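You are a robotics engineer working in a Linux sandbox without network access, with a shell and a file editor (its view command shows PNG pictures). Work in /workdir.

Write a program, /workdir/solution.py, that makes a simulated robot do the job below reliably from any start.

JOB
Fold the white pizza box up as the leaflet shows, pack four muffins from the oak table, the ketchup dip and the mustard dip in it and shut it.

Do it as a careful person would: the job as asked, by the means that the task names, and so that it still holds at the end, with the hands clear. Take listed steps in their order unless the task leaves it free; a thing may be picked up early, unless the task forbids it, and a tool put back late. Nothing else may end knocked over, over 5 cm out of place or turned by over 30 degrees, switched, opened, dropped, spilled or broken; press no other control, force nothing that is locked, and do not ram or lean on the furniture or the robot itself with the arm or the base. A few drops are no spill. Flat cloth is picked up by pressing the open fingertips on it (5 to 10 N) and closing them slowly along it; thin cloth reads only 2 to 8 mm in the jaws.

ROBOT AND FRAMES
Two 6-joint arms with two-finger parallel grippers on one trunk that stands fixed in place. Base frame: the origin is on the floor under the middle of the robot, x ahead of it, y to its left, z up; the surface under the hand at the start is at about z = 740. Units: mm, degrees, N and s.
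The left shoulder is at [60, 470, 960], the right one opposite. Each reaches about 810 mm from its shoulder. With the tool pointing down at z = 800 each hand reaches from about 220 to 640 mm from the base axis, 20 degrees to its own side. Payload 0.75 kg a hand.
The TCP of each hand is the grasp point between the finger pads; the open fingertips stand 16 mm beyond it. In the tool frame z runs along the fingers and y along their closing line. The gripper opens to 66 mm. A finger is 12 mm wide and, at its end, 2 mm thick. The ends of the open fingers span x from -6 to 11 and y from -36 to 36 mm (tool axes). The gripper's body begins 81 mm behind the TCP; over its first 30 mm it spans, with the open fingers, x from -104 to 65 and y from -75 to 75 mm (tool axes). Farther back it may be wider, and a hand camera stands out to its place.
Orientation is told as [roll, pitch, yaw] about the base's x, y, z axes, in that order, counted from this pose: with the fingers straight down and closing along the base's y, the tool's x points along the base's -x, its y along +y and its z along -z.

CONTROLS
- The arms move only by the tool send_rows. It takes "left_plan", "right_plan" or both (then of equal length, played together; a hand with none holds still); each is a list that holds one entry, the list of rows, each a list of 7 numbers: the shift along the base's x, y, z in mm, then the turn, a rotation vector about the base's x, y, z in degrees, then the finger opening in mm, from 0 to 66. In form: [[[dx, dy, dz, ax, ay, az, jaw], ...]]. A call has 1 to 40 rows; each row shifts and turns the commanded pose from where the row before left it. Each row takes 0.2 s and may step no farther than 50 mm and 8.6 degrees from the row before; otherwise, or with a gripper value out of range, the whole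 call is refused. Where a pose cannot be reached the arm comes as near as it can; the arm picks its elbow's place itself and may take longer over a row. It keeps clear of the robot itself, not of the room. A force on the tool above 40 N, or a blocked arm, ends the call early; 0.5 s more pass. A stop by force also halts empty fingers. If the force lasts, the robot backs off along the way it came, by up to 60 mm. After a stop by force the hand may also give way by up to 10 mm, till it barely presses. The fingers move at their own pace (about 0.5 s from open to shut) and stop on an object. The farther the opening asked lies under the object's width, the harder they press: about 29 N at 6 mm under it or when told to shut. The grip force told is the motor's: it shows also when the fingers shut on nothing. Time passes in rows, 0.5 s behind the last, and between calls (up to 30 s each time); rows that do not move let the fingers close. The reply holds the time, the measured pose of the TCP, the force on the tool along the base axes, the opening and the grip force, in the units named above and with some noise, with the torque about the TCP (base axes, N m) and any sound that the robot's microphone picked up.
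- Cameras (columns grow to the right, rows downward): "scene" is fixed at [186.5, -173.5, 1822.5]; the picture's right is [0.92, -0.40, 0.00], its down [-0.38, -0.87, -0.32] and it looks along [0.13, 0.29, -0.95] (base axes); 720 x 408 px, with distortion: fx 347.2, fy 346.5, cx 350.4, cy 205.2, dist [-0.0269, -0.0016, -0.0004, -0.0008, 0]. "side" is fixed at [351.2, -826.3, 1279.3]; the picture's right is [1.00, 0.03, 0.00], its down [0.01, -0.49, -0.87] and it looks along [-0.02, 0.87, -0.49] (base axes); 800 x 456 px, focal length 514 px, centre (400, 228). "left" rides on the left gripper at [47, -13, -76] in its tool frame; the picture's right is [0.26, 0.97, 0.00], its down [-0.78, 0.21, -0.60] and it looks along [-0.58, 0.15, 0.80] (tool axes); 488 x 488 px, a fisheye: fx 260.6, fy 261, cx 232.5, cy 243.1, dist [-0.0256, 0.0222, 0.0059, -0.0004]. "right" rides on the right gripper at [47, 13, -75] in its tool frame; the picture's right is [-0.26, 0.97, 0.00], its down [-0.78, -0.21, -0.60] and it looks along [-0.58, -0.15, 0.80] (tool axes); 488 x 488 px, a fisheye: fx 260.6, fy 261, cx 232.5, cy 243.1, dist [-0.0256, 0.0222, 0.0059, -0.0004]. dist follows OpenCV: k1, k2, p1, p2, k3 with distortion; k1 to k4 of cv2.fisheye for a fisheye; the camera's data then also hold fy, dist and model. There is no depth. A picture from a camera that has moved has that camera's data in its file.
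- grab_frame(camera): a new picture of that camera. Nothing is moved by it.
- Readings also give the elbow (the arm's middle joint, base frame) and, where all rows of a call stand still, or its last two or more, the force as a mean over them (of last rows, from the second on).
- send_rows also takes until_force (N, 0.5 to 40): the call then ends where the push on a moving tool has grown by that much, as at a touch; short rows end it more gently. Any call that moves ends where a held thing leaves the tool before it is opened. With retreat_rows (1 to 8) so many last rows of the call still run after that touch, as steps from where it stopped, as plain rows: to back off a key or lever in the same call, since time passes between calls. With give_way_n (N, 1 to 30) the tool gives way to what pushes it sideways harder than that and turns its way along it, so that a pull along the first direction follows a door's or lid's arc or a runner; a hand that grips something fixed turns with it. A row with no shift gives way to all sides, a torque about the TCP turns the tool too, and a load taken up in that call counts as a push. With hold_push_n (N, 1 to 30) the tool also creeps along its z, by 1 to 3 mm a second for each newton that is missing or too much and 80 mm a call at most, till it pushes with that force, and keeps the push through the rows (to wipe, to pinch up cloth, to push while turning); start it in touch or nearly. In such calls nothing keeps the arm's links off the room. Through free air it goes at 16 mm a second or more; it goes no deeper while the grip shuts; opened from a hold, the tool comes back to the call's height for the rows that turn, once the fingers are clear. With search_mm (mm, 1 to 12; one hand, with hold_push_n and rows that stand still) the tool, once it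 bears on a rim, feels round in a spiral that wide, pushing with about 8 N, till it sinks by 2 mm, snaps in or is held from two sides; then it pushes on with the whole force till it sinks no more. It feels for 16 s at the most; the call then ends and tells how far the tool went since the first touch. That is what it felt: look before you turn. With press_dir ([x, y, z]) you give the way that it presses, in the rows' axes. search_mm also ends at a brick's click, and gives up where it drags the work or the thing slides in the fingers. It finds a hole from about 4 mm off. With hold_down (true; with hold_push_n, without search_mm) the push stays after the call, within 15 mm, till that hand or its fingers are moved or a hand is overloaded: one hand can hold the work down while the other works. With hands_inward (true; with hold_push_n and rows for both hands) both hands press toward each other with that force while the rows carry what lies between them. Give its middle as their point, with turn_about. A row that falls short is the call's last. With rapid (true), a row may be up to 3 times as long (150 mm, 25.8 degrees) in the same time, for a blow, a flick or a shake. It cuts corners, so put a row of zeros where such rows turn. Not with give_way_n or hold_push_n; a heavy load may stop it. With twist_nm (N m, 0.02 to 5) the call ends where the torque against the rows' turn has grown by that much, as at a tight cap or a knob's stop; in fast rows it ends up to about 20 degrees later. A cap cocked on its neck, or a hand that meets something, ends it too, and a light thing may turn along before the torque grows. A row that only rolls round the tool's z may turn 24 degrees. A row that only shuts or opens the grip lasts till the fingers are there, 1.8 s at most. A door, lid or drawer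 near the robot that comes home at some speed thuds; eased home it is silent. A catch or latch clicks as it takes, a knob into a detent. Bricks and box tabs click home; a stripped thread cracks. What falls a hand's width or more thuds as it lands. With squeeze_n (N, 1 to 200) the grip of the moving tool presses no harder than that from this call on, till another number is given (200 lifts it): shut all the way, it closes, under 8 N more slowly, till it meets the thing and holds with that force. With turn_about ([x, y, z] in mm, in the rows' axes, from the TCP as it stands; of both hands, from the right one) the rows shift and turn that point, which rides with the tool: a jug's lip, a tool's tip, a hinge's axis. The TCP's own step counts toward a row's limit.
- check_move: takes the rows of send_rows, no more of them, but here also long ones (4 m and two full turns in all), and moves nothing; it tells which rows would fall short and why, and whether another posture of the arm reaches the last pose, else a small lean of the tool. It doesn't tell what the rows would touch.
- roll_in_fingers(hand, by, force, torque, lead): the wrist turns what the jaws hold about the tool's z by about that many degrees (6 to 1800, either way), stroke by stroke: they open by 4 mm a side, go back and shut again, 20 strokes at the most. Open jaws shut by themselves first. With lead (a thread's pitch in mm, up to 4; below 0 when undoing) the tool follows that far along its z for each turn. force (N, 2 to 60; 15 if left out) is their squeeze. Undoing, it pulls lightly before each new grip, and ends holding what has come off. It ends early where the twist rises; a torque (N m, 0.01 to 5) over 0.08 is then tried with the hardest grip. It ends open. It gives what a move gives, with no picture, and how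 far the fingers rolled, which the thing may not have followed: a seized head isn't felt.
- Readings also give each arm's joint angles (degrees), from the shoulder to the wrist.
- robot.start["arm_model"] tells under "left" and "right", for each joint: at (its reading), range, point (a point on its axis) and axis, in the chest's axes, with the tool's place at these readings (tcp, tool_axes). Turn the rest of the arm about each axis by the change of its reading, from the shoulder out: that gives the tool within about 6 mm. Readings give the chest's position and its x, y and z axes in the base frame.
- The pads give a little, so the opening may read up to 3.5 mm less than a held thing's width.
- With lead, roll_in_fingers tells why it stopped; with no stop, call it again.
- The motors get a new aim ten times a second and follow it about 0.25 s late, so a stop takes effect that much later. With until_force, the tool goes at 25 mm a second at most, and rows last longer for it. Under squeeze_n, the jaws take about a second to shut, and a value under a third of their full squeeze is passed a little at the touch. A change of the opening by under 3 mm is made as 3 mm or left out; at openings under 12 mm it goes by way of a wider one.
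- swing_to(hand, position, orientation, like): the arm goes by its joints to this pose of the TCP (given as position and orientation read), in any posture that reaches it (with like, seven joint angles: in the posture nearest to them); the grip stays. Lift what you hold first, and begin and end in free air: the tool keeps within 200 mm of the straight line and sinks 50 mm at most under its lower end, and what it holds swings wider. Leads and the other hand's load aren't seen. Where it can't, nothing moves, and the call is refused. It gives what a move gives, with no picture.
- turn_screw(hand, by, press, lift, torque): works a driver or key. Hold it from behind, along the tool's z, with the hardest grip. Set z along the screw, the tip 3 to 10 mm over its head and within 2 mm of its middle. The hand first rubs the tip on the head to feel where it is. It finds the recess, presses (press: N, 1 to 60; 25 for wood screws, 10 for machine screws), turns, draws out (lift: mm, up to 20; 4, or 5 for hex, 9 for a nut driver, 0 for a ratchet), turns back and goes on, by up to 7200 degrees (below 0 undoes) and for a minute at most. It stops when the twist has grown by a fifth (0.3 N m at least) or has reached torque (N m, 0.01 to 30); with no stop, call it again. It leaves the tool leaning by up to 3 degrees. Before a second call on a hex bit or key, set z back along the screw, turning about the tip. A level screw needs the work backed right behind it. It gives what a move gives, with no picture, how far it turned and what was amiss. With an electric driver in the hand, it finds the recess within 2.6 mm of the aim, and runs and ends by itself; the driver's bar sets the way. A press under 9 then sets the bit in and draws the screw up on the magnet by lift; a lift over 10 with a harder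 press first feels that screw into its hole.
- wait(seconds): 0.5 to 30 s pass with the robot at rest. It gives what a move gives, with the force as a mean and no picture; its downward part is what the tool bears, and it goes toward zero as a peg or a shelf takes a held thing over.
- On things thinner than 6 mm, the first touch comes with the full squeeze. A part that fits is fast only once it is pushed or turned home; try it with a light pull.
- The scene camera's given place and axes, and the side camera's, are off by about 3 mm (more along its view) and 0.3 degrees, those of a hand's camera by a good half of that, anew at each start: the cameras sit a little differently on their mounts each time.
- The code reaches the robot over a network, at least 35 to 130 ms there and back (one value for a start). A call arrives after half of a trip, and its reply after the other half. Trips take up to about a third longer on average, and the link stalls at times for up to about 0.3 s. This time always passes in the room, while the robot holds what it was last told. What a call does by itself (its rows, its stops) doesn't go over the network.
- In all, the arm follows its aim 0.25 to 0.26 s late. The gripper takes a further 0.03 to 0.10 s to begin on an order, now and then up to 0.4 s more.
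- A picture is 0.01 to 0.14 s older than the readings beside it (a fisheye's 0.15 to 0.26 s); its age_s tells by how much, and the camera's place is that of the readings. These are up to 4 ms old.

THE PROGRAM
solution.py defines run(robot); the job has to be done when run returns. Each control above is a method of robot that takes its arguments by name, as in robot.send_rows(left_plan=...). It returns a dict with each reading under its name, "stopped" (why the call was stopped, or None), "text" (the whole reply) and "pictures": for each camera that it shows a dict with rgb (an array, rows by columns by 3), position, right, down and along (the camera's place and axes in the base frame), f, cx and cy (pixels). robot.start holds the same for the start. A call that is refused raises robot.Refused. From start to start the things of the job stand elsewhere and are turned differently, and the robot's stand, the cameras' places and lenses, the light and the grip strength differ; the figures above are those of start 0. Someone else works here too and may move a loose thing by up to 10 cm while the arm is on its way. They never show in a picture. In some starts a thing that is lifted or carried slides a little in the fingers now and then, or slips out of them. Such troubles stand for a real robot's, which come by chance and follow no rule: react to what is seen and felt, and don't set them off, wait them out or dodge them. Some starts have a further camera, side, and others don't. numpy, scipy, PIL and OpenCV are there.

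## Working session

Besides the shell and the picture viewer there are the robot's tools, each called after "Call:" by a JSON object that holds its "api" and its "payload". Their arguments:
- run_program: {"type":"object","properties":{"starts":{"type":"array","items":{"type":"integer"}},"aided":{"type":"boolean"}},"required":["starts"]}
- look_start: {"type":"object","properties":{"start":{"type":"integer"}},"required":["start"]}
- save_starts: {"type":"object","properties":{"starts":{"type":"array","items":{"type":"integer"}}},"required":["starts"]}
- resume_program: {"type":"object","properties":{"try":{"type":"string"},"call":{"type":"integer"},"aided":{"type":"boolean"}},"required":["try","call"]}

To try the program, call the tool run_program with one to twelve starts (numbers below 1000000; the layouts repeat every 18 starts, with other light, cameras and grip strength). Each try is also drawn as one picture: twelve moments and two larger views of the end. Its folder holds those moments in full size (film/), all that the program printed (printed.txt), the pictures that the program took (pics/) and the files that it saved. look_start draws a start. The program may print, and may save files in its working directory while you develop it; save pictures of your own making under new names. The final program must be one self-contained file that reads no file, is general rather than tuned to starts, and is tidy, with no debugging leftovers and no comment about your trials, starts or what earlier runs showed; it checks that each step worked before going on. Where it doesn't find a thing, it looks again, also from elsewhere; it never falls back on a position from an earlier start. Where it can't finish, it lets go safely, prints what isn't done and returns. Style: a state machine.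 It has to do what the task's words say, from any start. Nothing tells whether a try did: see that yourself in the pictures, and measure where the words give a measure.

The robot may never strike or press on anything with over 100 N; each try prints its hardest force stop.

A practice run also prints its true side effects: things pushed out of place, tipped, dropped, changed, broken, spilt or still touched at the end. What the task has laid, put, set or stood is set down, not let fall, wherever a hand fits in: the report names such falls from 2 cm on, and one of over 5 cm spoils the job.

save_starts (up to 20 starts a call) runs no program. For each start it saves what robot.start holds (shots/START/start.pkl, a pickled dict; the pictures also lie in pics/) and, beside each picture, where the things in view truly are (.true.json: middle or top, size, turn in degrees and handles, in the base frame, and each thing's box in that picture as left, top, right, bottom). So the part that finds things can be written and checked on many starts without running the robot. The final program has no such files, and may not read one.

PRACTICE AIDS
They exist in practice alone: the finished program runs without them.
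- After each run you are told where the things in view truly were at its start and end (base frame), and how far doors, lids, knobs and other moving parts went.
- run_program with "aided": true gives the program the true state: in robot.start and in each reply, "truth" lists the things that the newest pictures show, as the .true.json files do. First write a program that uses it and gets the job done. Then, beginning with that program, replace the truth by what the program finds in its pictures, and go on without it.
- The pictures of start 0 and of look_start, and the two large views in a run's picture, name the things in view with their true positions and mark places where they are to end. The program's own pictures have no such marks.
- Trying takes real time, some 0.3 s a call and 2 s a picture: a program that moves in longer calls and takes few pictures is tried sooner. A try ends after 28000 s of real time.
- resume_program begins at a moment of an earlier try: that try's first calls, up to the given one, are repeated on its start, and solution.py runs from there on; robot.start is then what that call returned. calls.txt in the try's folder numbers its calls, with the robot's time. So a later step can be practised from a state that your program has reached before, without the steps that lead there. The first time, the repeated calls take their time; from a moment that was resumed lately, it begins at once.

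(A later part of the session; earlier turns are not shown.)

```bash
cd /workdir && cat src2/a_core.py
```

```text
"""Fold a pizza box from its flat blank, pack four muffins and two dips in it, and shut it.

The blank's known outline calibrates both arms and all cameras. Each step then fits a hinged
model of the box to new pictures, moves in the box's frame and checks what came of it. Folded
card springs back, so most creases are bent past their place and held there till they have set.
Lengths are in mm, angles in degrees and forces in N.
"""
import re
from collections import Counter
from contextlib import suppress
from enum import Enum
from typing import NamedTuple

import numpy as np
import cv2
from scipy.ndimage import map_coordinates
from scipy.spatial.transform import Rotation

TABLE = 740.0
CARD = 3.0
FLOOR = TABLE + CARD


class Failed(Exception):
    """A step that did not work."""


def check(condition, trouble):
    if not condition:
        raise Failed(trouble)


# ---------------------------------------------------------------- geometry

def vec(*a):
    return np.array(a, float)


def unit(v):
    v = np.asarray(v, float)
    return v / np.linalg.norm(v, axis=-1, keepdims=True)


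def sind(a):
    return np.sin(np.radians(a))


def cosd(a):
    return np.cos(np.radians(a))


def atand(y, x):
    return np.degrees(np.arctan2(y, x))


def rx(a):
    return np.array([[1, 0, 0], [0, cosd(a), -sind(a)], [0, sind(a), cosd(a)]])


def ry(a):
    return np.array([[cosd(a), 0, sind(a)], [0, 1, 0], [-sind(a), 0, cosd(a)]])


def rz(a):
    return np.array([[cosd(a), -sind(a), 0], [sind(a), cosd(a), 0], [0, 0, 1]])


def turn(v):
    return cv2.Rodrigues(np.radians(np.asarray(v, float)))[0]


def turn_of(R):
    return Rotation.from_matrix(R).as_rotvec(degrees=True)


DOWN = np.diag([-1.0, 1.0, -1.0])
X, Y, UP = np.eye(3)


def robust_step(residual, x, sigma, prior, prior_sigma, rounds=3):
    """Gauss-Newton rounds on residuals with a Cauchy loss and a Gaussian prior."""
    W = np.diag(1 / np.asarray(prior_sigma, float) ** 2)
    for _ in range(rounds):
        e = residual(x)
        J = np.stack([(residual(x + d * 0.01) - e) / 0.01 for d in np.eye(len(x))], 1)
        w = 1 / (sigma ** 2 + e ** 2)
        x = x - np.linalg.solve(J.T @ (w[:, None] * J) + W, J.T @ (w * e) + W @ (x - prior))
    return x


# -------------------------------------------------------------------- arms

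HANDS = ("left", "right")
TIP = vec(4.5, 0, 15.5)                       # middle of the fingertips' ends, tool frame
JOINT_LOW = vec(-172, -100, 12, -172, 6, -172)
JOINT_HIGH = vec(172, 68, 170, 172, 122, 172)
STIFFNESS = vec(150, 250, 230, 60, 150, 30)    # N m per radian
CAL_SIGMA = vec(*[0.5] * 3, *[2.0] * 3, *[0.25] * 3, *[5.0] * 3, *[0.25] * 3, *[1.8] * 3)


def shift_between(a, b):
    """The shift and the turn of the TCP between two poses of the fingertips."""
    return np.r_[(b[0] - b[1] @ TIP) - (a[0] - a[1] @ TIP), turn_of(b[1] @ a[1].T)]


class Arm:
    """One arm: its kinematics, its calibration and the command it was last given.

    Poses are those of the fingertips' middle. `cal` holds the joints' zero
    errors, the turn and shift of the arm's foot, and those of the camera's mount.
    """

    def __init__(self, name, start):
        self.name = name
        self.sign = -1 if name == "left" else 1
        self.shoulder = vec(60, -470 * self.sign, 960)
        self.cal = np.zeros(18)
        self.jaw = 66.0
        camera = start["pictures"][name]
        self.read(start)
        self.mount_R = self.read_R.T @ camera_axes(camera)
        self.mount_p = vec(47.05, 12.3 * self.sign, -75.45) - TIP
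        self.restart(self.q)

    def read(self, reply):
        angles = reply[self.name + "_orientation"]
        self.read_R = Rotation.from_euler("xyz", angles, degrees=True).as_matrix() @ DOWN
        self.read_p = np.array(reply[self.name + "_position"]) + self.read_R @ TIP
        q = np.array(reply[self.name + "_joint angles"], float)[[0, 1, 3, 4, 5, 6]]
        fine = self.solve(self.read_p, self.read_R)
        self.q = fine if fine is not None and np.abs(fine - q).max() < 3 else q
        self.width = reply[self.name + "_width"]
        self.grip = reply[self.name + "_finger_force"]

    def restart(self, aim):
        """Take the command to be these joint angles, with no push."""
        self.aim = aim
        self.slack, self.strain, self.push = np.zeros(6), np.zeros(6), np.zeros(3)
        self.cmd = self.links(self.aim + self.lead(self.aim))[2:]

    def links(self, q):
        upper = rz(self.sign * q[0]) @ ry(q[1])
        elbow = self.shoulder + upper @ vec(60, 0, 300)
        fore = upper @ ry(q[2])
        wrist = elbow + 300 * fore[:, 2]
        R = fore @ rz(self.sign * q[3]) @ ry(q[4]) @ rz(self.sign * q[5])
        return elbow, wrist, wrist + R @ (TIP + vec(0, 0, 200)), R

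    def solve(self, p, R):
        w = p - R @ (TIP + vec(0, 0, 200)) - self.shoulder
        reach, upper, crook = np.linalg.norm(w), np.hypot(60, 300), atand(60, 300)
        if not 50 < reach < upper + 300:
            return None
        heading = atand(w[1], w[0])
        lift = np.degrees(np.arccos((upper ** 2 + reach ** 2 - 300 ** 2) / (2 * upper * reach)))
        bend = np.degrees(np.arccos((reach ** 2 - upper ** 2 - 300 ** 2) / (600 * upper)))
        q2, q3 = atand(np.hypot(w[0], w[1]), w[2]) - lift - crook, bend + crook
        M = (rz(heading) @ ry(q2 + q3)).T @ R
        return vec(self.sign * heading, q2, q3, self.sign * atand(M[1, 2], M[0, 2]),
                   np.degrees(np.arccos(np.clip(M[2, 2], -1, 1))), self.sign * atand(M[2, 1], -M[2, 0]))

    def pose(self, q=None, cal=None):
        """The true pose at these joint readings."""
        cal = self.cal if cal is None else cal
        p, R = self.links((self.q if q is None else q) + cal[:6])[2:]
        foot = turn(cal[6:9])
        return self.shoulder + foot @ (p - self.shoulder) + cal[9:12], foot @ R

    def joints(self, p, R):
        """The joint readings for a true pose, or None out of reach."""
        foot = turn(self.cal[6:9])
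        q = self.solve(self.shoulder + foot.T @ (p - self.cal[9:12] - self.shoulder), foot.T @ R)
        if q is None:
            return None
        q = q - self.cal[:6]
        return q if (q > JOINT_LOW).all() and (q < JOINT_HIGH).all() else None

    def reaches(self, p, R):
        """Whether the arm gets to a pose without stretching straight."""
        q = self.joints(p, R)
        return q is not None and q[2] > 40

    def lag(self):
        """How far the fingertips are from where they were sent."""
        return np.linalg.norm(self.pose()[0] - self.pose(self.aim)[0])

    def heading(self, p):
        return atand(p[1] - self.shoulder[1], p[0] - self.shoulder[0])

    def camera(self, q, cal=None):
        cal = self.cal if cal is None else cal
        p, R = self.pose(q, cal)
        return R @ turn(cal[12:15]) @ self.mount_R, p + R @ (self.mount_p + cal[15:18])

    def between(self, qa, qb, t):
        """Joints part of the way along a straight line, with the wrist rolling evenly."""
        q = qa + t * (qb - qa)
        (pa, Ra), (pb, Rb) = self.pose(qa), self.pose(qb)
        for _ in range(2):
            R = frame(Ra[:, 2] + t * (Rb[:, 2] - Ra[:, 2]), self.pose(q)[1][:, 1])
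            straight = self.joints(pa + t * (pb - pa), R)
            if straight is None:
                break
            q = np.r_[straight[:5], q[5]]
        return q

    def torque(self, q, force):
        """The joint torques with which the fingertips exert this force."""
        tip = self.links(q)[2]
        return np.array([(self.links(q + 0.01 * d)[2] - tip) @ force for d in np.eye(6)]) / np.radians(10)

    def lead(self, q):
        """How far the command must lie ahead of the joints to beat their friction and sag, and to push."""
        lever = np.hypot(*(self.links(q)[1] - self.shoulder)[:2]) / 400
        band = vec(0.17, 0.46 + 0.65 * lever, 0.44, 0.15, 0.2, 0.17)
        return band * self.slack + vec(0, -1.27 * lever, -0.3, 0, 0, 0) + self.strain

    def row(self, aim, jaw, push):
        """The row that takes the joints to `aim`, where the fingertips exert the force `push`."""
        strain = np.degrees(self.torque(aim, push) / STIFFNESS) if push.any() else np.zeros(6)
        self.slack = np.clip(self.slack + (aim - self.aim + 0.5 * (strain - self.strain)) / 0.15, -1, 1)
        self.aim, self.jaw, self.push, self.strain = aim, jaw, push, strain
        before, self.cmd = self.cmd, self.links(aim + self.lead(aim))[2:]
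        return np.r_[shift_between(before, self.cmd), jaw]


# ----------------------------------------------------------------- cameras

def camera_axes(picture):
    return Rotation.from_matrix(np.array([picture["right"], picture["down"], picture["along"]]).T).as_matrix()


class View:
    """A picture with the camera's model and pose."""

    def __init__(self, picture, arm=None):
        self.arm = arm
        self.rgb = cv2.GaussianBlur(np.asarray(picture["rgb"], np.float32), (0, 0), 0.7)
        self.R, self.p = camera_axes(picture), np.array(picture["position"], float)
        self.focal = vec(picture["f"], picture.get("fy", picture["f"]))
        self.centre = vec(picture["cx"], picture["cy"])
        self.dist = np.r_[picture.get("dist", []), np.zeros(5)]
        self.fisheye = picture.get("model") == "fisheye"
        self.clear = np.ones(self.rgb.shape[:2], np.float32)
        if arm:
            R = self.R @ arm.mount_R.T
            q = arm.solve(self.p - R @ arm.mount_p, R)
            self.q = q if q is not None and np.abs(q - arm.q).max() < 5 else arm.q
            self.width = arm.width
            self.place()
            self.mask_hand()

    def place(self, cal=None):
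        self.R, self.p = self.arm.camera(self.q, cal)

    def mask_hand(self):
        """Blank out the hand's own fingers and body, and the fisheye's dark corners."""
        h, w = self.clear.shape
        y, x = np.mgrid[:h, :w]
        self.clear[np.hypot(x - self.centre[0], y - self.centre[1]) > 1.08 * self.focal[0]] = 0
        self.clear[int(self.centre[1] + 0.72 * self.focal[1]):] = 0
        for side in (1, -1):
            for part in finger_parts(self.width, side):
                a, b = np.triu_indices(len(part), 1)
                t = np.linspace(0, 1, 8)[:, None, None]
                points = (part[a] * t + part[b] * (1 - t)).reshape(-1, 3)
                uv = self.project(points, self.arm.mount_R, self.arm.mount_p + self.arm.cal[15:18])
                hull = cv2.convexHull(uv.round().astype(np.int32))
                cv2.fillConvexPoly(self.clear, hull, 0)
                cv2.polylines(self.clear, [hull], True, 0, 14)

    def project(self, P, R=None, p=None):
        Q = (np.asarray(P, float) - (self.p if p is None else p)) @ (self.R if R is None else R)
        k = self.dist
        if self.fisheye:
            r = np.hypot(Q[..., 0], Q[..., 1]) + 1e-9
            t = np.arctan2(r, Q[..., 2])
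            t2 = np.minimum(t * t, 2.5)
            xy = Q[..., :2] * (t * (1 + t2 * (k[0] + t2 * (k[1] + t2 * (k[2] + t2 * k[3])))) / r)[..., None]
        else:
            x, y = np.moveaxis(Q[..., :2] / np.maximum(Q[..., 2:], 1e-3), -1, 0)
            r2 = np.minimum(x * x + y * y, 3)
            s = 1 + r2 * (k[0] + r2 * (k[1] + r2 * k[4]))
            xy = np.stack([x * s + 2 * k[2] * x * y + k[3] * (r2 + 2 * x * x),
                           y * s + k[2] * (r2 + 2 * y * y) + 2 * k[3] * x * y], -1)
        return xy * self.focal + self.centre

    def sample(self, uv):
        """Colours at these pixels, and whether each shows the room."""
        flat = np.clip(uv, -1e4, 1e4).reshape(-1, uv.shape[-2], 2).astype(np.float32)
        rgb = cv2.remap(self.rgb, flat, None, cv2.INTER_LINEAR)
        clear = cv2.remap(self.clear, flat, None, cv2.INTER_LINEAR) > 0.99
        return rgb.reshape(*uv.shape[:-1], 3), clear.reshape(uv.shape[:-1])

    def plan(self, xs, ys, z):
        """The picture as a map of the level z: rows go along x, columns along y."""
        return self.sample(self.project(np.stack(np.broadcast_arrays(xs[:, None], ys, z), -1)))


def finger_parts(width, side):
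    """Convex pieces of one finger, in the fingertip frame."""
    y = width / 2
    blade = [(-5, y - 0.5, 0), (5, y - 0.5, 0), (-5, y + 1.5, 0), (5, y + 1.5, 0), (-30, y + 5, -70),
             (26, y + 5, -70), (-30, y + 26, -70), (26, y + 26, -70), (-26, y + 26, -58), (22, y + 26, -58)]
    block = [(x, y + d, z) for x in (-30, 26) for d in (4, 26) for z in (-68, -94)]
    return [np.array(part, float) * (1, side, 1) for part in (blade, block)]
```

```bash
cd /workdir && cat src2/e_rig.py src2/f_keys.py src2/x_dev.py; cat mk2.sh lg.sh ed.py vw.py mont.py lib2.py
```

```text
# ------------------------------------------------------------------- motion

class Key(NamedTuple):
    """A pose of the fingertips, the jaws' opening there and the force that the fingertips exert."""
    p: np.ndarray
    R: np.ndarray
    jaw: float
    push: np.ndarray = np.zeros(3)

    def moved(self, shift):
        return self._replace(p=self.p + shift)

    def at(self, z):
        return self._replace(p=vec(*self.p[:2], z))

    def backed(self, way):
        return self.moved(-way * self.R[:, 2])

    def opened(self, jaw):
        return self._replace(jaw=jaw)

    def pushing(self, force):
        return self._replace(push=force + np.zeros(3))


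def frame(pointing, closing):
    """The tool's axes with the fingers along `pointing` and the jaws' line near `closing`."""
    z = unit(pointing)
    x = unit(np.cross(closing, z))
    return np.stack([x, np.cross(z, x), z], 1)


def tool(pointing, closing, camera):
    """The same, with the hand's camera on the side toward `camera`."""
    R = frame(pointing, closing)
    return R if R[:, 0] @ camera > 0 else R @ rz(180)


def leaning(heading, tilt):
    """The direction `tilt` degrees off straight down, toward `heading`."""
    return vec(sind(tilt) * cosd(heading), sind(tilt) * sind(heading), -cosd(tilt))


def steps(start, end, most):
    """Even steps that lead from `start` to `end`."""
    return np.linspace(start, end, int(abs(end - start) / most - 1e-6) + 2)[1:]


class Rig:
    """Both arms and the cameras, behind the robot's calls."""

    def __init__(self, robot):
        self.robot = robot
        self.arms = [Arm(name, robot.start) for name in HANDS]
        self.scene_pose = None
        self.clicks = 0

    def call(self, control, **arguments):
        """Use one of the robot's controls. Returns why it was refused or cut short, if it was."""
        try:
            reply = getattr(self.robot, control)(**arguments)
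        except self.robot.Refused as refusal:
            return str(refusal)
        for arm in self.arms:
            arm.read(reply)
        self.clicks += sum(line.count("click") for line in re.findall("heard.*", reply["text"]))
        short = re.search(".*out of reach.*", reply["text"])
        return reply["stopped"] or short and short.group()

    def look(self, arm=None):
        name = arm.name if arm else "scene"
        view = View(self.robot.grab_frame(camera=name)["pictures"][name], arm)
        if not arm and self.scene_pose:
            view.R, view.p = self.scene_pose
        return view

    def wait(self, seconds):
        self.call("wait", seconds=seconds)

    def allows(self, arm, key):
        """Whether a hand gets to a pose with room to the robot's own body, both as it truly is and as it is read."""
        if not arm.reaches(key.p, key.R):
            return False
        poses = [(p - vec(6, 0, 6), R) for p, R in (key[:2], arm.links(arm.joints(key.p, key.R))[2:])]
        rows = [[*shift_between(a, b).tolist(), 66] for a, b in zip([arm.cmd, *poses], poses)]
        return "body" not in self.robot.check_move(**{arm.name + "_plan": [rows]})["text"]

    def swing(self, arm, key):
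        """Go to a pose given outright, so that the command is known exactly from here on."""
        aim = arm.joints(key.p, key.R)
        check(aim is not None, f"the {arm.name} hand cannot reach {key.p.round()}")
        arm.restart(aim)
        p, R = arm.cmd
        if why := self.call("swing_to", hand=arm.name, position=(p - R @ TIP).tolist(),
                            orientation=Rotation.from_matrix(R @ DOWN).as_euler("xyz", degrees=True).tolist(),
                            like=np.insert(aim, 2, 0).tolist()):
            arm.restart(arm.q)
            raise Failed(why)

    def move(self, paths, speed, **options):
        """Take the fingertips in straight lines through keys, {arm: [key, ...]}, at so many mm a second."""
        aims = {arm: [] for arm in paths}
        last = {arm: (arm.aim, arm.jaw, arm.push) for arm in paths}
        for keys in zip(*paths.values()):
            goals, count = {}, 1
            for arm, key in zip(paths, keys):
                q, (q0, _, push) = arm.joints(key.p, key.R), last[arm]
                check(q is not None, f"the {arm.name} hand cannot reach {key.p.round()}")
                goals[arm] = (q, key.jaw, key.push)
                count = max(count, np.linalg.norm(key.p - arm.pose(q0)[0]) / (0.2 * speed),
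                            np.abs(q - q0).max() / min(7.0, 2 + 0.04 * speed), np.linalg.norm(key.push - push) / 4)
            for arm in paths:
                (qa, ja, fa), (qb, jb, fb) = last[arm], goals[arm]
                aims[arm] += [(arm.between(qa, qb, t), ja + t * (jb - ja), fa + t * (fb - fa))
                              for t in np.linspace(0, 1, int(np.ceil(count)) + 1)[1:]]
            last = goals
        self.play(aims, **options)

    def play(self, aims, carrying=False, **options):
        """Send joint aims, {arm: [(joints, jaw, push), ...]}, as rows."""
        rows, origins = {arm: [] for arm in aims}, []
        for index, step in enumerate(zip(*aims.values())):
            shifts = [arm.row(*aim) for arm, aim in zip(aims, step)]
            parts = int(max(max(np.linalg.norm(s[:3]) / 48, np.linalg.norm(s[3:6]) / 8.3) for s in shifts)) + 1
            origins += [index] * parts
            for arm, s in zip(aims, shifts):
                rows[arm] += [[*(s[:6] / parts).tolist(), float(np.clip(s[6], 0, 66))]] * parts
        for done in range(0, len(origins), 40):
            plans = {arm.name + "_plan": [r[done:done + 40]] for arm, r in rows.items()}
            if why := self.call("send_rows", **plans, **options):
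                for arm in aims:
                    arm.restart(arm.q)
                check("left the tool" in why and not carrying, why)
                last = origins[done + int(re.search(r"row (\d+)", why).group(1)) - 1]
                return self.play({arm: way[min(last + 1, len(way) - 1):] for arm, way in aims.items()}, **options)


# ------------------------------------------ hand poses, in the box's frame

TOUCH = 1.0                                    # the pads touch this far ahead of the fingertips
WALL = 93.3                                    # the middle of the doubled front wall


def resting(arm, x, y, lean=27, jaw=50):
    """Both open fingertips on the flat card, the hand leaning back to its own side."""
    return Key(vec(x, y, 1.2 + 5.5 * sind(lean)), tool(leaning(90 * arm.sign, lean), X, -arm.sign * Y), jaw)


def prodding(y, z, lean, push=(0, 0), jaw=0):
    """The right hand's fingertips in the box's middle plane, pointing toward the front wall."""
    return Key(vec(0, y, z), tool(leaning(90, lean), vec(0, cosd(lean), sind(lean)), -X), jaw, vec(0, *push))


def pegging(y, z, push=(0, 0)):
    """The left hand's open fingertips side by side, reaching in low over the front wall."""
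    return Key(vec(0, y, z), tool(leaning(-90, 60), X, UP), 50, vec(0, *push))


def on_flap(rise, angle, force=0):
    """Those fingertips on the flap, bent to this angle, of a lid that stands `rise` degrees open."""
    hinge, R = vec(-96.6, 55.3) + rz(rise)[:2, :2] @ (183.4, 0), rz(rise - angle)[:2, :2]
    return pegging(*(hinge + R @ (33, 3.5)), R @ (0, -force))


def front_pad(y, z, tilt, jaw, inward=0.0, upward=0.0):
    """The left hand's jaws across the front wall's crease, with the outer fingertip at y and z."""
    out = Y * cosd(tilt) - UP * sind(tilt)
    return Key(vec(0, y, z + TOUCH) - out * jaw / 2, tool(leaning(-90, tilt), out, -X), jaw, vec(0, -inward, upward))


def inner_pad(y, z, tilt, jaw, inward=0.0, upward=0.0):
    """The same, with the inner fingertip there."""
    return front_pad(y + jaw * cosd(tilt), z - jaw * sind(tilt), tilt, jaw, inward, upward)


def on_wall(z, jaw=0, tilt=0):
    """The left hand's jaws about the front wall, with the box tipped forward by `tilt`."""
    R, pivot = rx(-tilt), vec(0, 98, -CARD)
    return Key(pivot + R @ (vec(0, WALL, z) - pivot), R @ tool(-UP, Y, -X), jaw)


def under_lid(angle, radius):
    """The right hand's shut fingertips under the lid, at that angle and distance from the back crease."""
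    return prodding(-96.6 - radius * cosd(angle), radius * sind(angle) - 1.5, 68)


def cupping(rise, force=0, jaw=66, way=None):
    """One right fingertip behind the back wall and one `way` up the lid, which stands `rise` degrees open."""
    lean = np.clip(rise + 5, 50, 68)
    if way is None:
        way = min((jaw * cosd(lean) - 2 + 2.5 * sind(rise)) / cosd(rise), 60)
    p = vec(-96.6, 55.3) + rz(rise)[:2, :2] @ (way, 2.5) - vec(cosd(lean), sind(lean)) * jaw / 2
    return prodding(*p, lean, (force * sind(rise), -force * cosd(rise)), jaw)


class Side:
    """A side wall (s = 1: the far one) as a hand that leans toward its own side works it at this y."""
    DEPTH = 57.3

    def __init__(self, s, y, lean):
        self.point, self.out, self.along, self.lean = vec(91.5 * s, y, 0), s * X, s * Y, lean

    def pad(self, r, z, tilt, jaw, inward=0.0, upward=0.0):
        """The low corner of the outer finger's pad r out from the crease and z above the card."""
        out, up = self.out * cosd(tilt) - UP * sind(tilt), UP * cosd(tilt) + self.out * sind(tilt)
        R = tool(-up * cosd(self.lean) - self.along * sind(self.lean), out, self.along)
        p = self.point + r * self.out + (z + TOUCH) * UP - out * jaw / 2 + up * 5.5 * sind(self.lean)
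        return Key(p, R, jaw, upward * UP - inward * self.out)

    def landing(self, gap, z, inward=0.0, upward=0.0):
        """That pad upright, `gap` outside the flat wall's free edge."""
        return self.pad(self.DEPTH + gap, z, 5, 60, inward, upward)

    def lifting(self, angle, force):
        """That pad pressed against the wall's free edge, which it has raised to this angle."""
        c, s = cosd(angle), sind(angle)
        return self.pad(self.DEPTH * c, self.DEPTH * s - 3, 5, 60, force * c + 3 * s, min(angle - 3, 3) * c - force * s)

    def sweeping(self, angle, force):
        """That pad behind the wall, which it holds at this angle."""
        slope = max(angle, 80)
        r = self.DEPTH * cosd(angle) + 1.5 * sind(angle) - 11 * cosd(slope)
        z = self.DEPTH * sind(angle) - 1.5 * cosd(angle) - 11 * sind(slope) - 1.5
        tilt, jaw = np.interp(angle, (15, 40), (5, 10)), np.interp(angle, (80, 100), (60, 30))
        return self.pad(r, max(z, -1.0), tilt, jaw, force * sind(slope), force * cosd(slope))


def pinching(name, angles, point, pointing, camera, lean=(0, 0, 0)):
    """Shut jaws on a panel; the point and the two directions are given on the flat blank."""
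    R, t = (part[list(PANELS).index(name)] for part in Box((0, 0, 0), angles).frames())
    down = R @ pointing + lean
    down -= (down @ R[:, 2]) * R[:, 2]
    return Key(R @ vec(*point, -CARD / 2) + t - FLOOR * UP, tool(down, R[:, 2], R @ camera), 0)


# ---- development only
import pickle, base64, sys, time
np.set_printoptions(precision=1, suppress=True, linewidth=220)
LOG = open('log.txt', 'w')
def say(*a): print(re.sub(r' +', ' ', ' '.join(map(str, a))).replace('[ ', '[').replace('. ', ' ').replace('.]', ']'), file=LOG, flush=True)
TRUE = {'left side': ('side', 1), 'right side': ('side', -1), 'left front ear': ('ear', 1, 1), 'left back ear': ('ear', 1, -1), 'right front ear': ('ear', -1, 1),
        'right back ear': ('ear', -1, -1), 'front wall': 'front', 'wall top': 'rim', 'inner wall': 'inner', 'back wall': 'back', 'lid': 'lid', 'lid flap': 'flap',
        'left lid wing': ('wing', 1), 'right lid wing': ('wing', -1)}
def short(n): return n if isinstance(n, str) else n[0] + 'FN'[n[1] < 0] + ('fb'[n[2] < 0] if len(n) > 2 else '')
class Spy:
    def __init__(s, robot): s.robot = robot; s.start = robot.start; s.Refused = robot.Refused; s.n = 0; s.angles = {}; s.shown = {}; s.box = None; s.things = []; s.t = 0; s.job = None; s.told = None
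    def __getattr__(s, name):
        def call(**k):
            if s.n + 1 in DROP and name == 'send_rows':
                for key in k:
                    if key.endswith('_plan'):
                        k[key] = [[list(r) for r in k[key][0]]]
                        for r in k[key][0][DROP[s.n + 1]:DROP[s.n + 1] + 4]: r[6] = 60
            r = getattr(s.robot, name)(**k); s.n += 1; s.t = r.get('time_s', s.t); s.last = r
            if name == 'check_move': return r
            if r.get('truth') is not None:
                s.things = [(t['name'][:4], *t['centre'], t['tilt']) for t in r['truth'] if t['name'] == 'muffin' or 'dip' in t['name']]
            for t in r.get('truth') or []:
                if 'now' in t and t['name'][16:] in TRUE and t['name'].startswith('white'): s.angles[TRUE[t['name'][16:]]] = t['now']
                if t['name'] == 'white pizza box': s.box = vec(*t['centre'][:2], t['yaw'] % 360 - 180, t['tilt'])
            for l in r['text'].split('\n'):
                if name != 'grab_frame' and l and not re.match('time_s|left_|right_|chest|stopped|stops so far|.*joints allow', l): say('   >>', s.n, l[:160])
            if r.get('stopped'): say('   STOP', s.n, r['stopped'][:150])
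            if name != 'grab_frame' and s.job and s.job.state.name in VERBOSE: s.tell(name[:4], [a for a in s.job.arms if a.name + '_plan' in k], r)
            return r
        return call
    def news(s):
        d = {short(k): v for k, v in s.angles.items() if abs(v - s.shown.get(k, 0)) > 1.5}
        s.shown.update({k: v for k, v in s.angles.items() if short(k) in d})
        out = ' '.join('%s=%.0f' % kv for kv in d.items())
        if s.box is not None and (s.told is None or np.abs(s.box - s.told).max() > 1.5): s.told = s.box; out += ' box %s' % s.box
        return out
    def tell(s, tag, arms, r):
        out = ''
        for a in arms:
            b = Arm.__new__(Arm); b.__dict__.update(a.__dict__); b.read(r); B = s.job.box
            out += ' %s %s off %s w%.1f f%.0f F%s' % (a.name[0], B.local(a.pose(a.aim)[0]).round(), (b.pose()[0] - a.pose(a.aim)[0]) @ B.axes, b.width, b.grip, (vec(*r[a.name + '_force']) @ B.axes).round())
        f = sys._getframe(); line = 0
        while f:
            if f.f_code.co_name == s.job.state.name.lower() or f.f_code.co_name in ('fold_side', 'bend', 'pick', 'put', 'stow', 'close_lid', 'tuck_flap'): line = line or f.f_lineno
            f = f.f_back
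        if arms or tag == 'wait': say('  ', s.n, 'L%d' % line, out, s.news())
VERBOSE, UNTIL, RESUME, DROP = (), None, None, {}
def run(robot):
    spy = Spy(robot)
    if RESUME:
        job = Job.__new__(Job); d, rig, arms, spy.n, first = pickle.loads(base64.b64decode(RESUME)); job.__dict__.update(d)
        job.rig = Rig.__new__(Rig); job.rig.__dict__.update(rig); job.rig.robot = spy
        job.left, job.right = job.arms = job.rig.arms = [Arm.__new__(Arm) for a in arms]
        for a, d in zip(job.arms, arms): a.__dict__.update(d)
        job.box = Box(*job.box); job.stage = State[job.stage]; job.failures = Counter({State[k]: v for k, v in job.failures.items()})
        job.items = [Item(*i) for i in job.items]; job.packed = [Item(*i) for i in job.packed]
        if job.table: t = Table.__new__(Table); t.corner = job.table[0]; t.distance = cv2.imdecode(job.table[1], 0).astype(float); job.table = t
        Job.first = State[first]
    else: job = Job(spy)
    spy.job = job; job.state = State.CALIBRATE
    def keep(state):
        d = {k: v for k, v in job.__dict__.items() if k not in ('rig', 'left', 'right', 'arms', 'state') and not callable(v)}
        d.update(box=(job.box.pose, job.box.angles), stage=job.stage.name, failures={k.name: v for k, v in job.failures.items()}, items=[tuple(i) for i in job.items], packed=[tuple(i) for i in job.packed],
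                 table=job.table and (job.table.corner, cv2.imencode('.png', job.table.distance.clip(0, 60).astype(np.uint8))[1]))
        pickle.dump((d, {k: v for k, v in job.rig.__dict__.items() if k not in ('robot', 'arms', 'look')}, [a.__dict__ for a in job.arms], spy.n, state.name), open('st_%d.pkl' % spy.n, 'wb'))
    def wrap(state):
        f = getattr(job, state.name.lower())
        def g():
            if state.name == UNTIL: keep(state); say('UNTIL', spy.n); return State.DONE
            job.state = state; keep(state); say('==', state.name, 'call', spy.n, 't', round(spy.t), spy.news())
            try: out = f()
            except Failed as e: say('!! FAILED', spy.n, e, spy.news()); raise
            if state.name == 'CALIBRATE': say('   pose', job.box.pose, spy.box)
            if state.name == 'PACK': say('   packed', [(i.kind[:4], *i.point.round().astype(int).tolist()) for i in job.packed])
            if state.name in ('SURVEY', 'CLEAR'): say('   goal', job.goal, [(i.kind[:4], *i.point.round().astype(int).tolist()) for i in job.items])
            return out
        setattr(job, state.name.lower(), g)
    for state in ORDER[:-1]: wrap(state)
    if RESUME and Job.first is not State.CALIBRATE:
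        real = job.calibrate
        def once(): job.calibrate = real; return Job.first
        job.calibrate = once
    seen = []; look = job.rig.look
    def looked(arm=None):
        v = look(arm); seen.append((spy.n, arm.name if arm else 'scene', v.R, v.p, arm and v.width, job.box.pose.copy(), dict(job.box.angles), spy.box, dict(spy.angles), spy.things)); pickle.dump(seen, open('views.pkl', 'wb')); return v
    job.rig.look = looked
    match = Box.match
    def matched(box, views, reach=2.0):
        out = match(box, views, reach); f = sys._getframe(1)
        f = f.f_back
        if f.f_code.co_name in ('locate', 'find_box'):
            free = f.f_locals.get('free', ())
            say('   fit', spy.n, box.pose, 'd', box.pose - spy.box[:3] if spy.box is not None else '', *['%s %.1f/%s' % (short(n), box.angles[n], spy.angles.get(n)) for n in free], *['%d/%d' % match(box, [v], reach) for v in views])
        return out
    Box.match = matched
    t0 = time.time()
    try: job.run()
    except Exception: say('!! CRASH', __import__('traceback').format_exc())
    say('END', spy.n, round(spy.t), 's; real', round(time.time() - t0), spy.news(), [(n, *job.box.local(vec(x, y, z)).round().astype(int).tolist(), t) for n, x, y, z, t in spy.things])
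#!/bin/bash
# mk2.sh ['python settings'] [st_N.pkl] : dev build;  mk2.sh final : the finished program
cd /workdir
if [ "$1" = final ]; then cat src2/[a-w]_*.py > solution.py; else
cat src2/[a-x]_*.py > solution.py; echo "$1" >> solution.py
[ -n "$2" ] && echo "RESUME = '$(base64 -w0 $2)'" >> solution.py; fi
python3 -m py_compile solution.py
#!/bin/bash
# lg.sh RUN [regex to keep] : brief log of a run
cd /workdir; for d in runs/$1*; do echo "## $d"; grep -E "${2:-^==|!!|STOP|>>|fit|packed|goal|END|UNTIL}" $d/log.txt | grep -v "stops so far" | cut -c1-${W:-170}; grep -v '^$' $d/printed.txt | tail -${P:-3} | cut -c1-250; done
def sub(f, a, b, n=1):
    s = open(f).read(); assert s.count(a) >= 1, (f, a[:70]); open(f, 'w').write(s.replace(a, b) if n == 0 else s.replace(a, b, n))
def between(f, a, b, new):
    s = open(f).read(); i = s.index(a); j = s.index(b, i + 1); open(f, 'w').write(s[:i] + new + s[j:])
A, B, C, D, R, K, G, XD = ['/workdir/src2/%s.py' % n for n in ('a_core', 'b_box', 'c_calib', 'd_items', 'e_rig', 'f_keys', 'g_job', 'x_dev')]
"""Helpers: load a run's views with their calibrated poses.  views(run) -> list of (n, name, View, Box believed, true pose, true angles)"""
exec(open('/workdir/lib2.py').read())
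def load(run, lo=0, hi=9999):
    d = glob.glob(f'/workdir/runs/{run}*')[0]; out = []
    seen = pickle.load(open(d + '/views.pkl', 'rb'))
    sts = sorted(glob.glob(d + '/st_*.pkl'), key=lambda f: int(f.split('_')[-1][:-4]))
    arms = {}
    for a in pickle.load(open(sts[-1], 'rb'))[2]:
        arm = Arm.__new__(Arm); arm.__dict__.update(a); arms[arm.name] = arm
    files = sorted(glob.glob(d + '/pics/*.png'), key=lambda f: int(os.path.basename(f).split('_')[0]))
    files = [f for f in files if not os.path.basename(f).startswith('000')]
    assert len(files) == len(seen), (len(files), len(seen))
    for f, (n, name, R, p, width, pose, angles, tbox, tangles, things) in zip(files, seen):
        if not lo <= n <= hi: continue
        arm = arms.get(name)
        if arm: arm.width = width
        v = View(pic(f), None); v.arm = arm; v.R, v.p = R, p; v.file = f; v.n = n; v.name = name
        if arm: v.width = width; v.mask_hand()
        v.box = Box(pose, angles); v.tbox = tbox; v.tangles = tangles; v.things = things
        out.append(v)
    return out
def crop(v, box, size=420, reach=2):
    im = draw(v, box, reach); c = (v.project(box.place((0, 0, 30))[None])[0] * 2).astype(int)
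    s = size if v.arm else size * 4 // 10
    im = cv2.copyMakeBorder(im, s, s, s, s, cv2.BORDER_CONSTANT)[max(c[1], 0):c[1] + 2 * s, max(c[0], 0):c[0] + 2 * s]
    return cv2.resize(im, (500, 500), interpolation=cv2.INTER_AREA if v.arm else cv2.INTER_CUBIC)
#!/usr/bin/env python3
# mont.py out cols scale files...
import sys,cv2,numpy as np,os
out,cols,sc=sys.argv[1],int(sys.argv[2]),float(sys.argv[3])
ims=[]
for f in sys.argv[4:]:
    im=cv2.imread(f); im=cv2.resize(im,None,fx=sc,fy=sc,interpolation=cv2.INTER_CUBIC if sc>1 else cv2.INTER_AREA)
    cv2.putText(im,os.path.basename(f)[:-4],(3,14),0,0.5,(0,255,255),1); ims.append(im)
H=max(i.shape[0] for i in ims);W=max(i.shape[1] for i in ims)
rows=-(-len(ims)//cols)
M=np.zeros((rows*H,cols*W,3),np.uint8)
for k,i in enumerate(ims): M[k//cols*H:k//cols*H+i.shape[0],k%cols*W:k%cols*W+i.shape[1]]=i
cv2.imwrite(out,M)
import pickle, sys, glob, os, json, time
exec(''.join(open(f).read() for f in sorted(glob.glob('/workdir/src2/[a-w]_*.py'))))
np.set_printoptions(precision=1, suppress=True, linewidth=200)
def pic(f):
    d = json.load(open(f[:-4] + '.json')); d['rgb'] = cv2.imread(f)[..., ::-1]; return d
def draw(view, box, reach=3):
    im = np.ascontiguousarray(view.rgb[..., ::-1].astype(np.uint8)); im = cv2.resize(im, None, fx=2, fy=2)
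    for P in box.corners():
        Q = np.concatenate([a + (b - a) * np.linspace(0, 1, 12)[:, None] for a, b in zip(P, np.roll(P, -1, 0))])
        cv2.polylines(im, [((view.project(Q) * 2 + 0.5) * 8).astype(np.int32)], True, (255, 80, 0), 1, cv2.LINE_AA, 3)
    for u in box.edges(view, reach).uv: cv2.circle(im, tuple((u * 2 + 0.5).round().astype(int).tolist()), 1, (0, 255, 0), -1)
    return im
```

```bash
cd /workdir && cat src2/b_box.py src2/c_calib.py; ls runs/088_start180209/ runs/088_start180209/pics | head -120; cat runs/088_start180209/printed.txt
```

```text
# ------------------------------------------------------------------ the box

def mirrored(half):
    return half + [(-x, y) for x, y in half[::-1]]


def cut_out():
    """The blank's panels: for each its parent, a point on its crease, the way out from there and its outline.

    The box's frame has its origin in the middle of the bottom's upper face, y toward the front wall and z up.
    """
    panels = {
        "bottom": (None, (0, 0), (0, 1), mirrored([(91.5, 96.6), (91.5, -96.6)])),
        "front": ("bottom", (0, 96.6), (0, 1), mirrored([(93.2, 153.7), (93.2, 96.6)])),
        "rim": ("front", (0, 153.7), (0, 1), mirrored([(88.9, 160.3), (88.9, 153.7)])),
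        "inner": ("rim", (0, 160.3), (0, 1), mirrored([(86.1, 215.9), (88.9, 160.3)])),
        "back": ("bottom", (0, -96.6), (0, -1), mirrored([(92, -96.6), (92, -153.4)])),
        "lid": ("back", (0, -153.4), (0, -1), mirrored([(86.8, -153.4), (86.8, -336.8)])),
        "flap": ("lid", (0, -336.8), (0, -1), mirrored([(82.2, -336.8), (70.6, -384.8)])),
    }
    tab = np.array([(33, 215.9), (33, 218.9), (67, 218.9), (67, 215.9)])
    side = np.array([(91.5, 93.6), (148.8, 93.6), (148.8, -93.6), (91.5, -93.6)])
    ear = np.array([(94.8, 93.3), (94.8, 153.6), (136.7, 153.6), (146.8, 133.4), (146.8, 93.3)])
    wing = np.array([(86.8, -161), (98, -162.6), (106, -168), (118, -182),
                     (136, -213.6), (136, -310.8), (86.8, -329.7)])
    for s in (1, -1):
        panels["tab", s] = ("inner", (0, 215.9), (0, 1), tab * (s, 1))
        panels["side", s] = ("bottom", (91.5 * s, 0), (s, 0), side * (s, 1))
        panels["wing", s] = ("lid", (86.8 * s, 0), (s, 0), wing * (s, 1))
        for t in (1, -1):
            panels["ear", s, t] = (("side", s), (0, 93.3 * t), (0, t), ear * (s, t))
    return panels


def sides_of(outline):
    """The two ends and the outward normal of each side of a convex outline."""
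    a = np.c_[outline, np.zeros(len(outline))]
    b = np.roll(a, -1, 0)
    normal = unit(np.cross(b - a, UP))
    return a, b, normal * np.sign((a[0] - a.mean(0)) @ normal[0])


PANELS = cut_out()
SIDES = [sides_of(panel[3]) for panel in PANELS.values()]
EDGE_PANEL, EDGE_POINT, EDGE_NORMAL = map(np.array, zip(*[
    (k, a + unit(b - a) * t, normal) for k, sides in enumerate(SIDES) for a, b, normal in zip(*sides)
    for length in [np.linalg.norm(b - a)] if length > 8 for t in np.linspace(2.5, length - 2.5, int(length / 4))]))


def paleness(rgb):
    return (rgb[..., 2] + 4) / (rgb[..., 0] + 4)


def find_edges(view, uv, normal, reach):
    """Search along each pixel's normal for the step from card to the room.

    Returns where the picture would show such a step, where it does, and at which pixels.
    """
    s = np.arange(-reach - 3, reach + 3.01, 0.5)
    rgb, clear = view.sample(uv[:, None] + s[:, None] * normal[:, None])
    if not clear.any():
        return clear[:, 0], clear[:, 0], uv
    red = rgb[..., 0]
    white = rgb[..., 2] - min(np.percentile(paleness(rgb)[clear], 20), 0.6) * red

    def at(a, shift):
        return a[:, 6 + shift:len(s) - 6 + shift]

    step = at(white, -2) - at(white, 2)
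    is_edge = at(clear, -5) & at(clear, 5) & (at(white, -5) > 0.13 * at(red, -5)) & (at(white, 5) < 0.5 * at(white, -5))
    score = step * is_edge / (at(white, -5).clip(0) + 25)
    best, rows = score.argmax(1), np.arange(len(uv))
    found = (score[rows, best] > 0.15) & (best > 0) & (best < score.shape[1] - 1)
    best = np.clip(best, 1, score.shape[1] - 2)
    y0, y1, y2 = (step[rows, best + k] for k in (-1, 0, 1))
    fine = np.clip(0.5 * (y0 - y2) / np.minimum(y0 - 2 * y1 + y2, -1e-3), -1, 1)
    middle = len(s) // 2
    shown = clear[:, middle - 5] & clear[:, middle + 5] & (red[:, middle - 5] > 0.4 * np.median(red[clear]))
    return shown, found, uv + (s[6 + best] + 0.5 * fine)[:, None] * normal


class Edges(NamedTuple):
    """Points of the box's outline that one picture shows, and how many were looked for."""
    view: View
    panel: np.ndarray
    point: np.ndarray
    uv: np.ndarray
    normal: np.ndarray
    sought: int

    def errors(self, frames, *camera):
        R, t = frames
        P = np.einsum("nij,nj->ni", R[self.panel], self.point) + t[self.panel]
        return ((self.view.project(P, *camera) - self.uv) * self.normal).sum(1)


class Box:
    """Where the box lies, as (x, y, heading), and how far each of its creases is folded."""

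    def __init__(self, pose, angles=()):
        self.pose = vec(*pose)
        self.angles = dict.fromkeys(PANELS, 0.0)
        self.angles.update(angles)

    @property
    def axes(self):
        return rz(self.pose[2])

    def place(self, P):
        return np.asarray(P, float) @ self.axes.T + vec(*self.pose[:2], FLOOR)

    def local(self, P):
        return (P - vec(*self.pose[:2], FLOOR)) @ self.axes

    def varied(self, x, free):
        return Box(x[:3], {**self.angles, **dict(zip(free, x[3:]))})

    def frames(self):
        """The turn and the shift that take each panel from the flat blank to its place."""
        frames = {"bottom": (self.axes, self.place((0, 0, 0)))}
        for name, (parent, point, out, _) in list(PANELS.items())[1:]:
            R, t = frames[parent]
            pivot, bend = vec(*point, -CARD / 2), turn(self.angles[name] * vec(out[1], -out[0], 0))
            frames[name] = R @ bend, t + R @ (pivot - bend @ pivot)
        return tuple(map(np.array, zip(*frames.values())))

    def corners(self):
        return [sides[0] @ R.T + t for sides, R, t in zip(SIDES, *self.frames())]

    def gap(self, points):
        """How far points of the table lie outside the box, seen from above."""
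        hull = cv2.convexHull(np.concatenate(self.corners())[:, :2].astype(np.float32))
        return np.array([-cv2.pointPolygonTest(hull, tuple(map(float, p)), True) for p in points])

    def edges(self, view, reach):
        """Look for the box's outline in a picture, up to `reach` mm from where it should be."""
        R, t = self.frames()
        eye = np.einsum("kij,ki->kj", R, view.p - t)
        face = np.where(eye[:, 2] > -CARD / 2, 0, -CARD)

        def on_card(Q):
            hit = np.zeros(len(Q), bool)
            for k, (a, _, normal) in enumerate(SIDES):
                ray = (Q - view.p) @ R[k]
                way = (face[k] - eye[k, 2]) / (ray[:, 2] + 1e-9)
                hit |= (way > 0) & ((eye[k] + way[:, None] * ray) @ normal.T < (a * normal).sum(1)).all(1)
            return hit

        point = EDGE_POINT + face[EDGE_PANEL, None] * UP
        P, N, T = (np.einsum("nij,nj->ni", R[EDGE_PANEL], v) for v in (point, EDGE_NORMAL, np.cross(EDGE_NORMAL, UP)))
        P += t[EDGE_PANEL]
        pixel = np.linalg.norm(P - view.p, axis=1, keepdims=True) / view.focal[0]
        out = unit(np.cross(T, P - view.p))
        out *= pixel * np.sign((out * N).sum(1, keepdims=True))
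        use = on_card(P - 2.5 * out) & ~on_card(P + 0.5 * out) & ~on_card(P + 4 * out)
        uv = view.project(P[use])
        normal = unit((view.project(P[use] + T[use]) - uv)[:, ::-1] * (1, -1) + 1e-9)
        normal *= np.sign(((view.project(P[use] + out[use]) - uv) * normal).sum(1))[:, None]
        shown, found, uv = find_edges(view, uv, normal, np.clip(round(reach / np.median(pixel)), 2, 30))
        return Edges(view, EDGE_PANEL[use][found], point[use][found], uv[found], normal[found], (shown | found).sum())

    def match(self, views, reach=2.0):
        """How many points of the outline the pictures bear out, and how many they should."""
        edges = [self.edges(view, reach) for view in views]
        return sum(len(e.uv) for e in edges), sum(e.sought for e in edges)

    def fits(self, views, share):
        found, sought = self.match(views)
        return found > max(80, share * sought)

    def score(self, views):
        found, sought = self.match(views, 3.0)
        return found - 0.4 * sought

    def likeness(self, views):
        """How well two pictures agree on the print on the lid, if the lid is where this box has it."""
        R, t = (part[list(PANELS).index("lid")] for part in self.frames())
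        P = np.dstack(np.broadcast_arrays(*np.mgrid[-64:65:2, -310:-179:2], -CARD)) @ R.T + t
        (a, seen), (b, also_seen) = (view.sample(view.project(P)) for view in views)
        seen &= also_seen
        a, b = (cv2.GaussianBlur(paleness(rgb), (0, 0), 1.5)[seen] for rgb in (a, b))
        return np.corrcoef(a, b)[0, 1] if seen.mean() > 0.4 else 0.0

    def fit(self, views, free=(), reaches=(14, 8, 4, 2)):
        """The box that fits the pictures best, with its pose and the angles named in `free` let loose."""
        x = guess = np.r_[self.pose, [self.angles[name] for name in free]]
        for reach in reaches:
            edges = [self.varied(x, free).edges(view, reach) for view in views]

            def errors(y):
                frames = self.varied(y, free).frames()
                return np.concatenate([e.errors(frames) for e in edges])

            x = robust_step(errors, x, max(0.5, reach / 5), guess, [10, 10, 3] + [3] * len(free))
        return self.varied(x, free)

    def scan(self, views, name, angles):
        """The box with that one of these angles at a crease which the pictures bear out best."""
        boxes = [Box(self.pose, {**self.angles, name: angle}) for angle in angles]
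        return max(boxes, key=lambda box: box.score(views))

    def search(self, view, turns):
        """Match the box's shape, turned by each of these angles, over the whole table in one picture."""
        cell = 6.0
        xs, ys = np.arange(-200, 1000, cell), np.arange(-800, 800, cell)
        rgb, seen = view.plan(xs, ys, FLOOR)
        pale, light = paleness(rgb), rgb.max(-1)
        ahead = seen & (xs[:, None] > 220) & (xs[:, None] < 620) & (np.abs(ys) < 450)
        wood = ahead & (pale < np.percentile(pale[ahead], 40))
        card = np.clip((pale - np.median(pale[wood]) - 0.2) / 0.12, -1, 1)
        card *= seen & (light > 0.7 * np.median(light[wood]))
        best = (-1.0, None)
        for heading in self.pose[2] + turns:
            box = Box((*self.pose[:2], heading), self.angles)
            middle, mask = box.place((0, -84, 0))[:2], np.zeros((111, 111), np.uint8)
            for P in box.corners():
                shadow = view.p + (P - view.p) * (FLOOR - view.p[2]) / (P[:, 2:] - view.p[2])
                cv2.fillPoly(mask, [((shadow[:, :2] - middle) / cell + 55)[:, ::-1].round().astype(np.int32)], 1)
            ring = cv2.dilate(mask, np.ones((7, 7), np.uint8)) - mask
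            edge = mask - cv2.erode(mask, np.ones((7, 7), np.uint8))
            template = (mask / mask.sum() + edge / edge.sum() - ring / ring.sum()).astype(np.float32)
            _, top, _, (j, i) = cv2.minMaxLoc(cv2.matchTemplate(card.astype(np.float32), template, cv2.TM_CCORR))
            if top > best[0]:
                best = (top, box.pose + vec(*(vec(xs[i + 55], ys[j + 55]) - middle), 0))
        return Box(best[1], self.angles).fit([view], reaches=(24, 15, 9, 6))


# ------------------------------------------------------------- calibration

FINGER_EDGE = np.array([(-12.7, 2.7, -20), (-0.2, -0.7, 14.4), (9.6, -0.4, 15.0), (15.9, 17.0, -20)]) - TIP


def fit_mount(views):
    """How far the hand's camera sits off its given place, from the outline of the fingertips."""
    arm, shift = views[0].arm, np.zeros(3)
    P, T = [], []
    for side in (1, -1):
        corners = (FINGER_EDGE + (0, views[0].width / 2, 0)) * (1, side, 1)
        for k, ts in enumerate((np.linspace(0.08, 0.92, 12), np.linspace(0.2, 0.8, 6), np.linspace(0.08, 0.92, 12))):
            P += [corners[k] + (corners[k + 1] - corners[k]) * t for t in ts]
            T += [(corners[k + 1] - corners[k]) * side] * len(ts)
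    P, T = np.array(P), np.array(T)
    light = np.mean([v.rgb.max(2) for v in views], 0)

    def pixels(points, x):
        return views[0].project(points, arm.mount_R, arm.mount_p + x)

    for reach in (14, 8, 4, 2):
        uv = pixels(P, shift)
        normal = unit((pixels(P + 0.01 * T, shift) - uv)[:, ::-1] * (1, -1))
        normal *= np.sign((pixels(P[14] * (1, 0, 1), shift) - uv[14]) @ normal[14])
        s = np.arange(-reach - 1, reach + 1.01, 0.25)
        line = uv[:, None] + s[:, None] * normal[:, None]
        profile = map_coordinates(light, [line[..., 1], line[..., 0]], order=1)
        rise = profile[:, 8:] - profile[:, :-8]
        edge, ok = uv + s[4 + rise.argmax(1)][:, None] * normal, rise.max(1) > 15
        shift = robust_step(lambda x: ((pixels(P, x) - edge) * normal).sum(1) * ok,
                            shift, max(0.4, reach / 5), np.zeros(3), [2.0] * 3)
    return shift


def fit_camera(view, box, reaches, turn_sigma, shift_sigma):
    """Move one picture's camera till the box's outline fits."""
    R0, p0, x, frames = view.R, view.p, np.zeros(6), box.frames()
    for reach in reaches:
        edges = box.edges(view, reach)
        x = robust_step(lambda y: edges.errors(frames, turn(y[:3]) @ R0, p0 + y[3:]),
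                        x, max(0.5, reach / 4), np.zeros(6), [turn_sigma] * 3 + [shift_sigma] * 3)
        view.R, view.p = turn(x[:3]) @ R0, p0 + x[3:]


def calibrate(arms, views, box):
    """Fit both arms' errors and the blank's pose to the hands' pictures of it. Returns the blank."""
    for view in views:
        fit_camera(view, box, (24, 16, 10, 6, 4, 2), 2.5, 8)
    mounts = [fit_mount([v for v in views if v.arm is arm]) for arm in arms]
    prior = np.concatenate([np.r_[np.zeros(15), m] for m in mounts] + [box.pose])
    sigma = np.concatenate([np.r_[CAL_SIGMA[:15], [0.3] * 3] for _ in arms] + [vec(8, 8, 1)])
    x = np.concatenate([np.r_[arm.cal[:15], m] for arm, m in zip(arms, mounts)] + [box.pose])
    for reach, noise in ((2, 8.0), (5, 2.0), (3, 1.0), (2, 0.6), (2, 0.6)):
        edges = [box.edges(view, reach) for view in views]

        def errors(y):
            cal, frames = dict(zip(arms, y[:-3].reshape(2, -1))), box.varied(y[-3:], ()).frames()
            return np.concatenate([e.errors(frames, *e.view.arm.camera(e.view.q, cal[e.view.arm])) for e in edges])

        x = robust_step(errors, x, noise, prior, sigma / 3)
        box = box.varied(x[-3:], ())
        for arm, cal in zip(arms, x[:-3].reshape(2, -1)):
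            arm.cal = cal
        for view in views:
            view.place()
    return box
runs/088_start180209/:
calls.txt
film
film.png
pics
printed.txt
solution.py

runs/088_start180209/pics:
000_left.json
000_left.png
000_right.json
000_right.png
000_scene.json
000_scene.png
000_side.json
000_side.png
003_scene.json
003_scene.png
005_left.json
005_left.png
008_left.json
008_left.png
011_left.json
011_left.png
013_left.json
013_left.png
016_left.json
016_left.png
018_left.json
018_left.png
022_right.json
022_right.png
025_right.json
025_right.png
028_right.json
028_right.png
030_right.json
030_right.png
033_right.json
033_right.png
035_right.json
035_right.png
038_scene.json
038_scene.png
041_scene.json
041_scene.png
043_right.json
043_right.png
045_right.json
045_right.png
048_right.json
048_right.png
050_right.json
050_right.png
052_right.json
052_right.png
063_scene.json
063_scene.png
066_scene.json
066_scene.png
068_right.json
068_right.png
070_right.json
070_right.png
073_right.json
073_right.png
075_right.json
075_right.png
077_right.json
077_right.png
088_scene.json
088_scene.png
091_scene.json
091_scene.png
093_right.json
093_right.png
095_right.json
095_right.png
098_right.json
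098_right.png
100_right.json
100_right.png
102_right.json
102_right.png
113_scene.json
113_scene.png
116_scene.json
116_scene.png
118_right.json
118_right.png
120_right.json
120_right.png
122_right.json
122_right.png
125_right.json
125_right.png
127_right.json
127_right.png
137_scene.json
137_scene.png
140_scene.json
140_scene.png
142_right.json
142_right.png
144_right.json
144_right.png
146_right.json
146_right.png
148_right.json
148_right.png
151_right.json
151_right.png
Could not find the muffins and the dips: not found: ketchup. Not done: fold up the far side, fold up the near side, fold in the back ears, fold in the front ears, fold up the front wall, roll the front wall over, press the tabs into their slots, fold up the back wall, fold in the lid's wings, fold in the lid's flap, pack the muffins and the dips, shut the lid.
```

```bash
cd /workdir && P=runs/088_start180209/pics && python3 mont.py tmp/m.png 4 0.9 $P/04[3-9]_right.png $P/05[0-2]_right.png 2>&1; ls $P/04* $P/05*| grep png | tr '\n' ' '
```

```text
runs/088_start180209/pics/041_scene.png runs/088_start180209/pics/043_right.png runs/088_start180209/pics/045_right.png runs/088_start180209/pics/048_right.png runs/088_start180209/pics/050_right.png runs/088_start180209/pics/052_right.png 
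```

```bash
cd /workdir && P=runs/088_start180209/pics && python3 mont.py tmp/m.png 3 1.1 $P/041_scene.png $P/04[3-9]_right.png $P/05[0-2]_right.png
```

```text
(no output)
```

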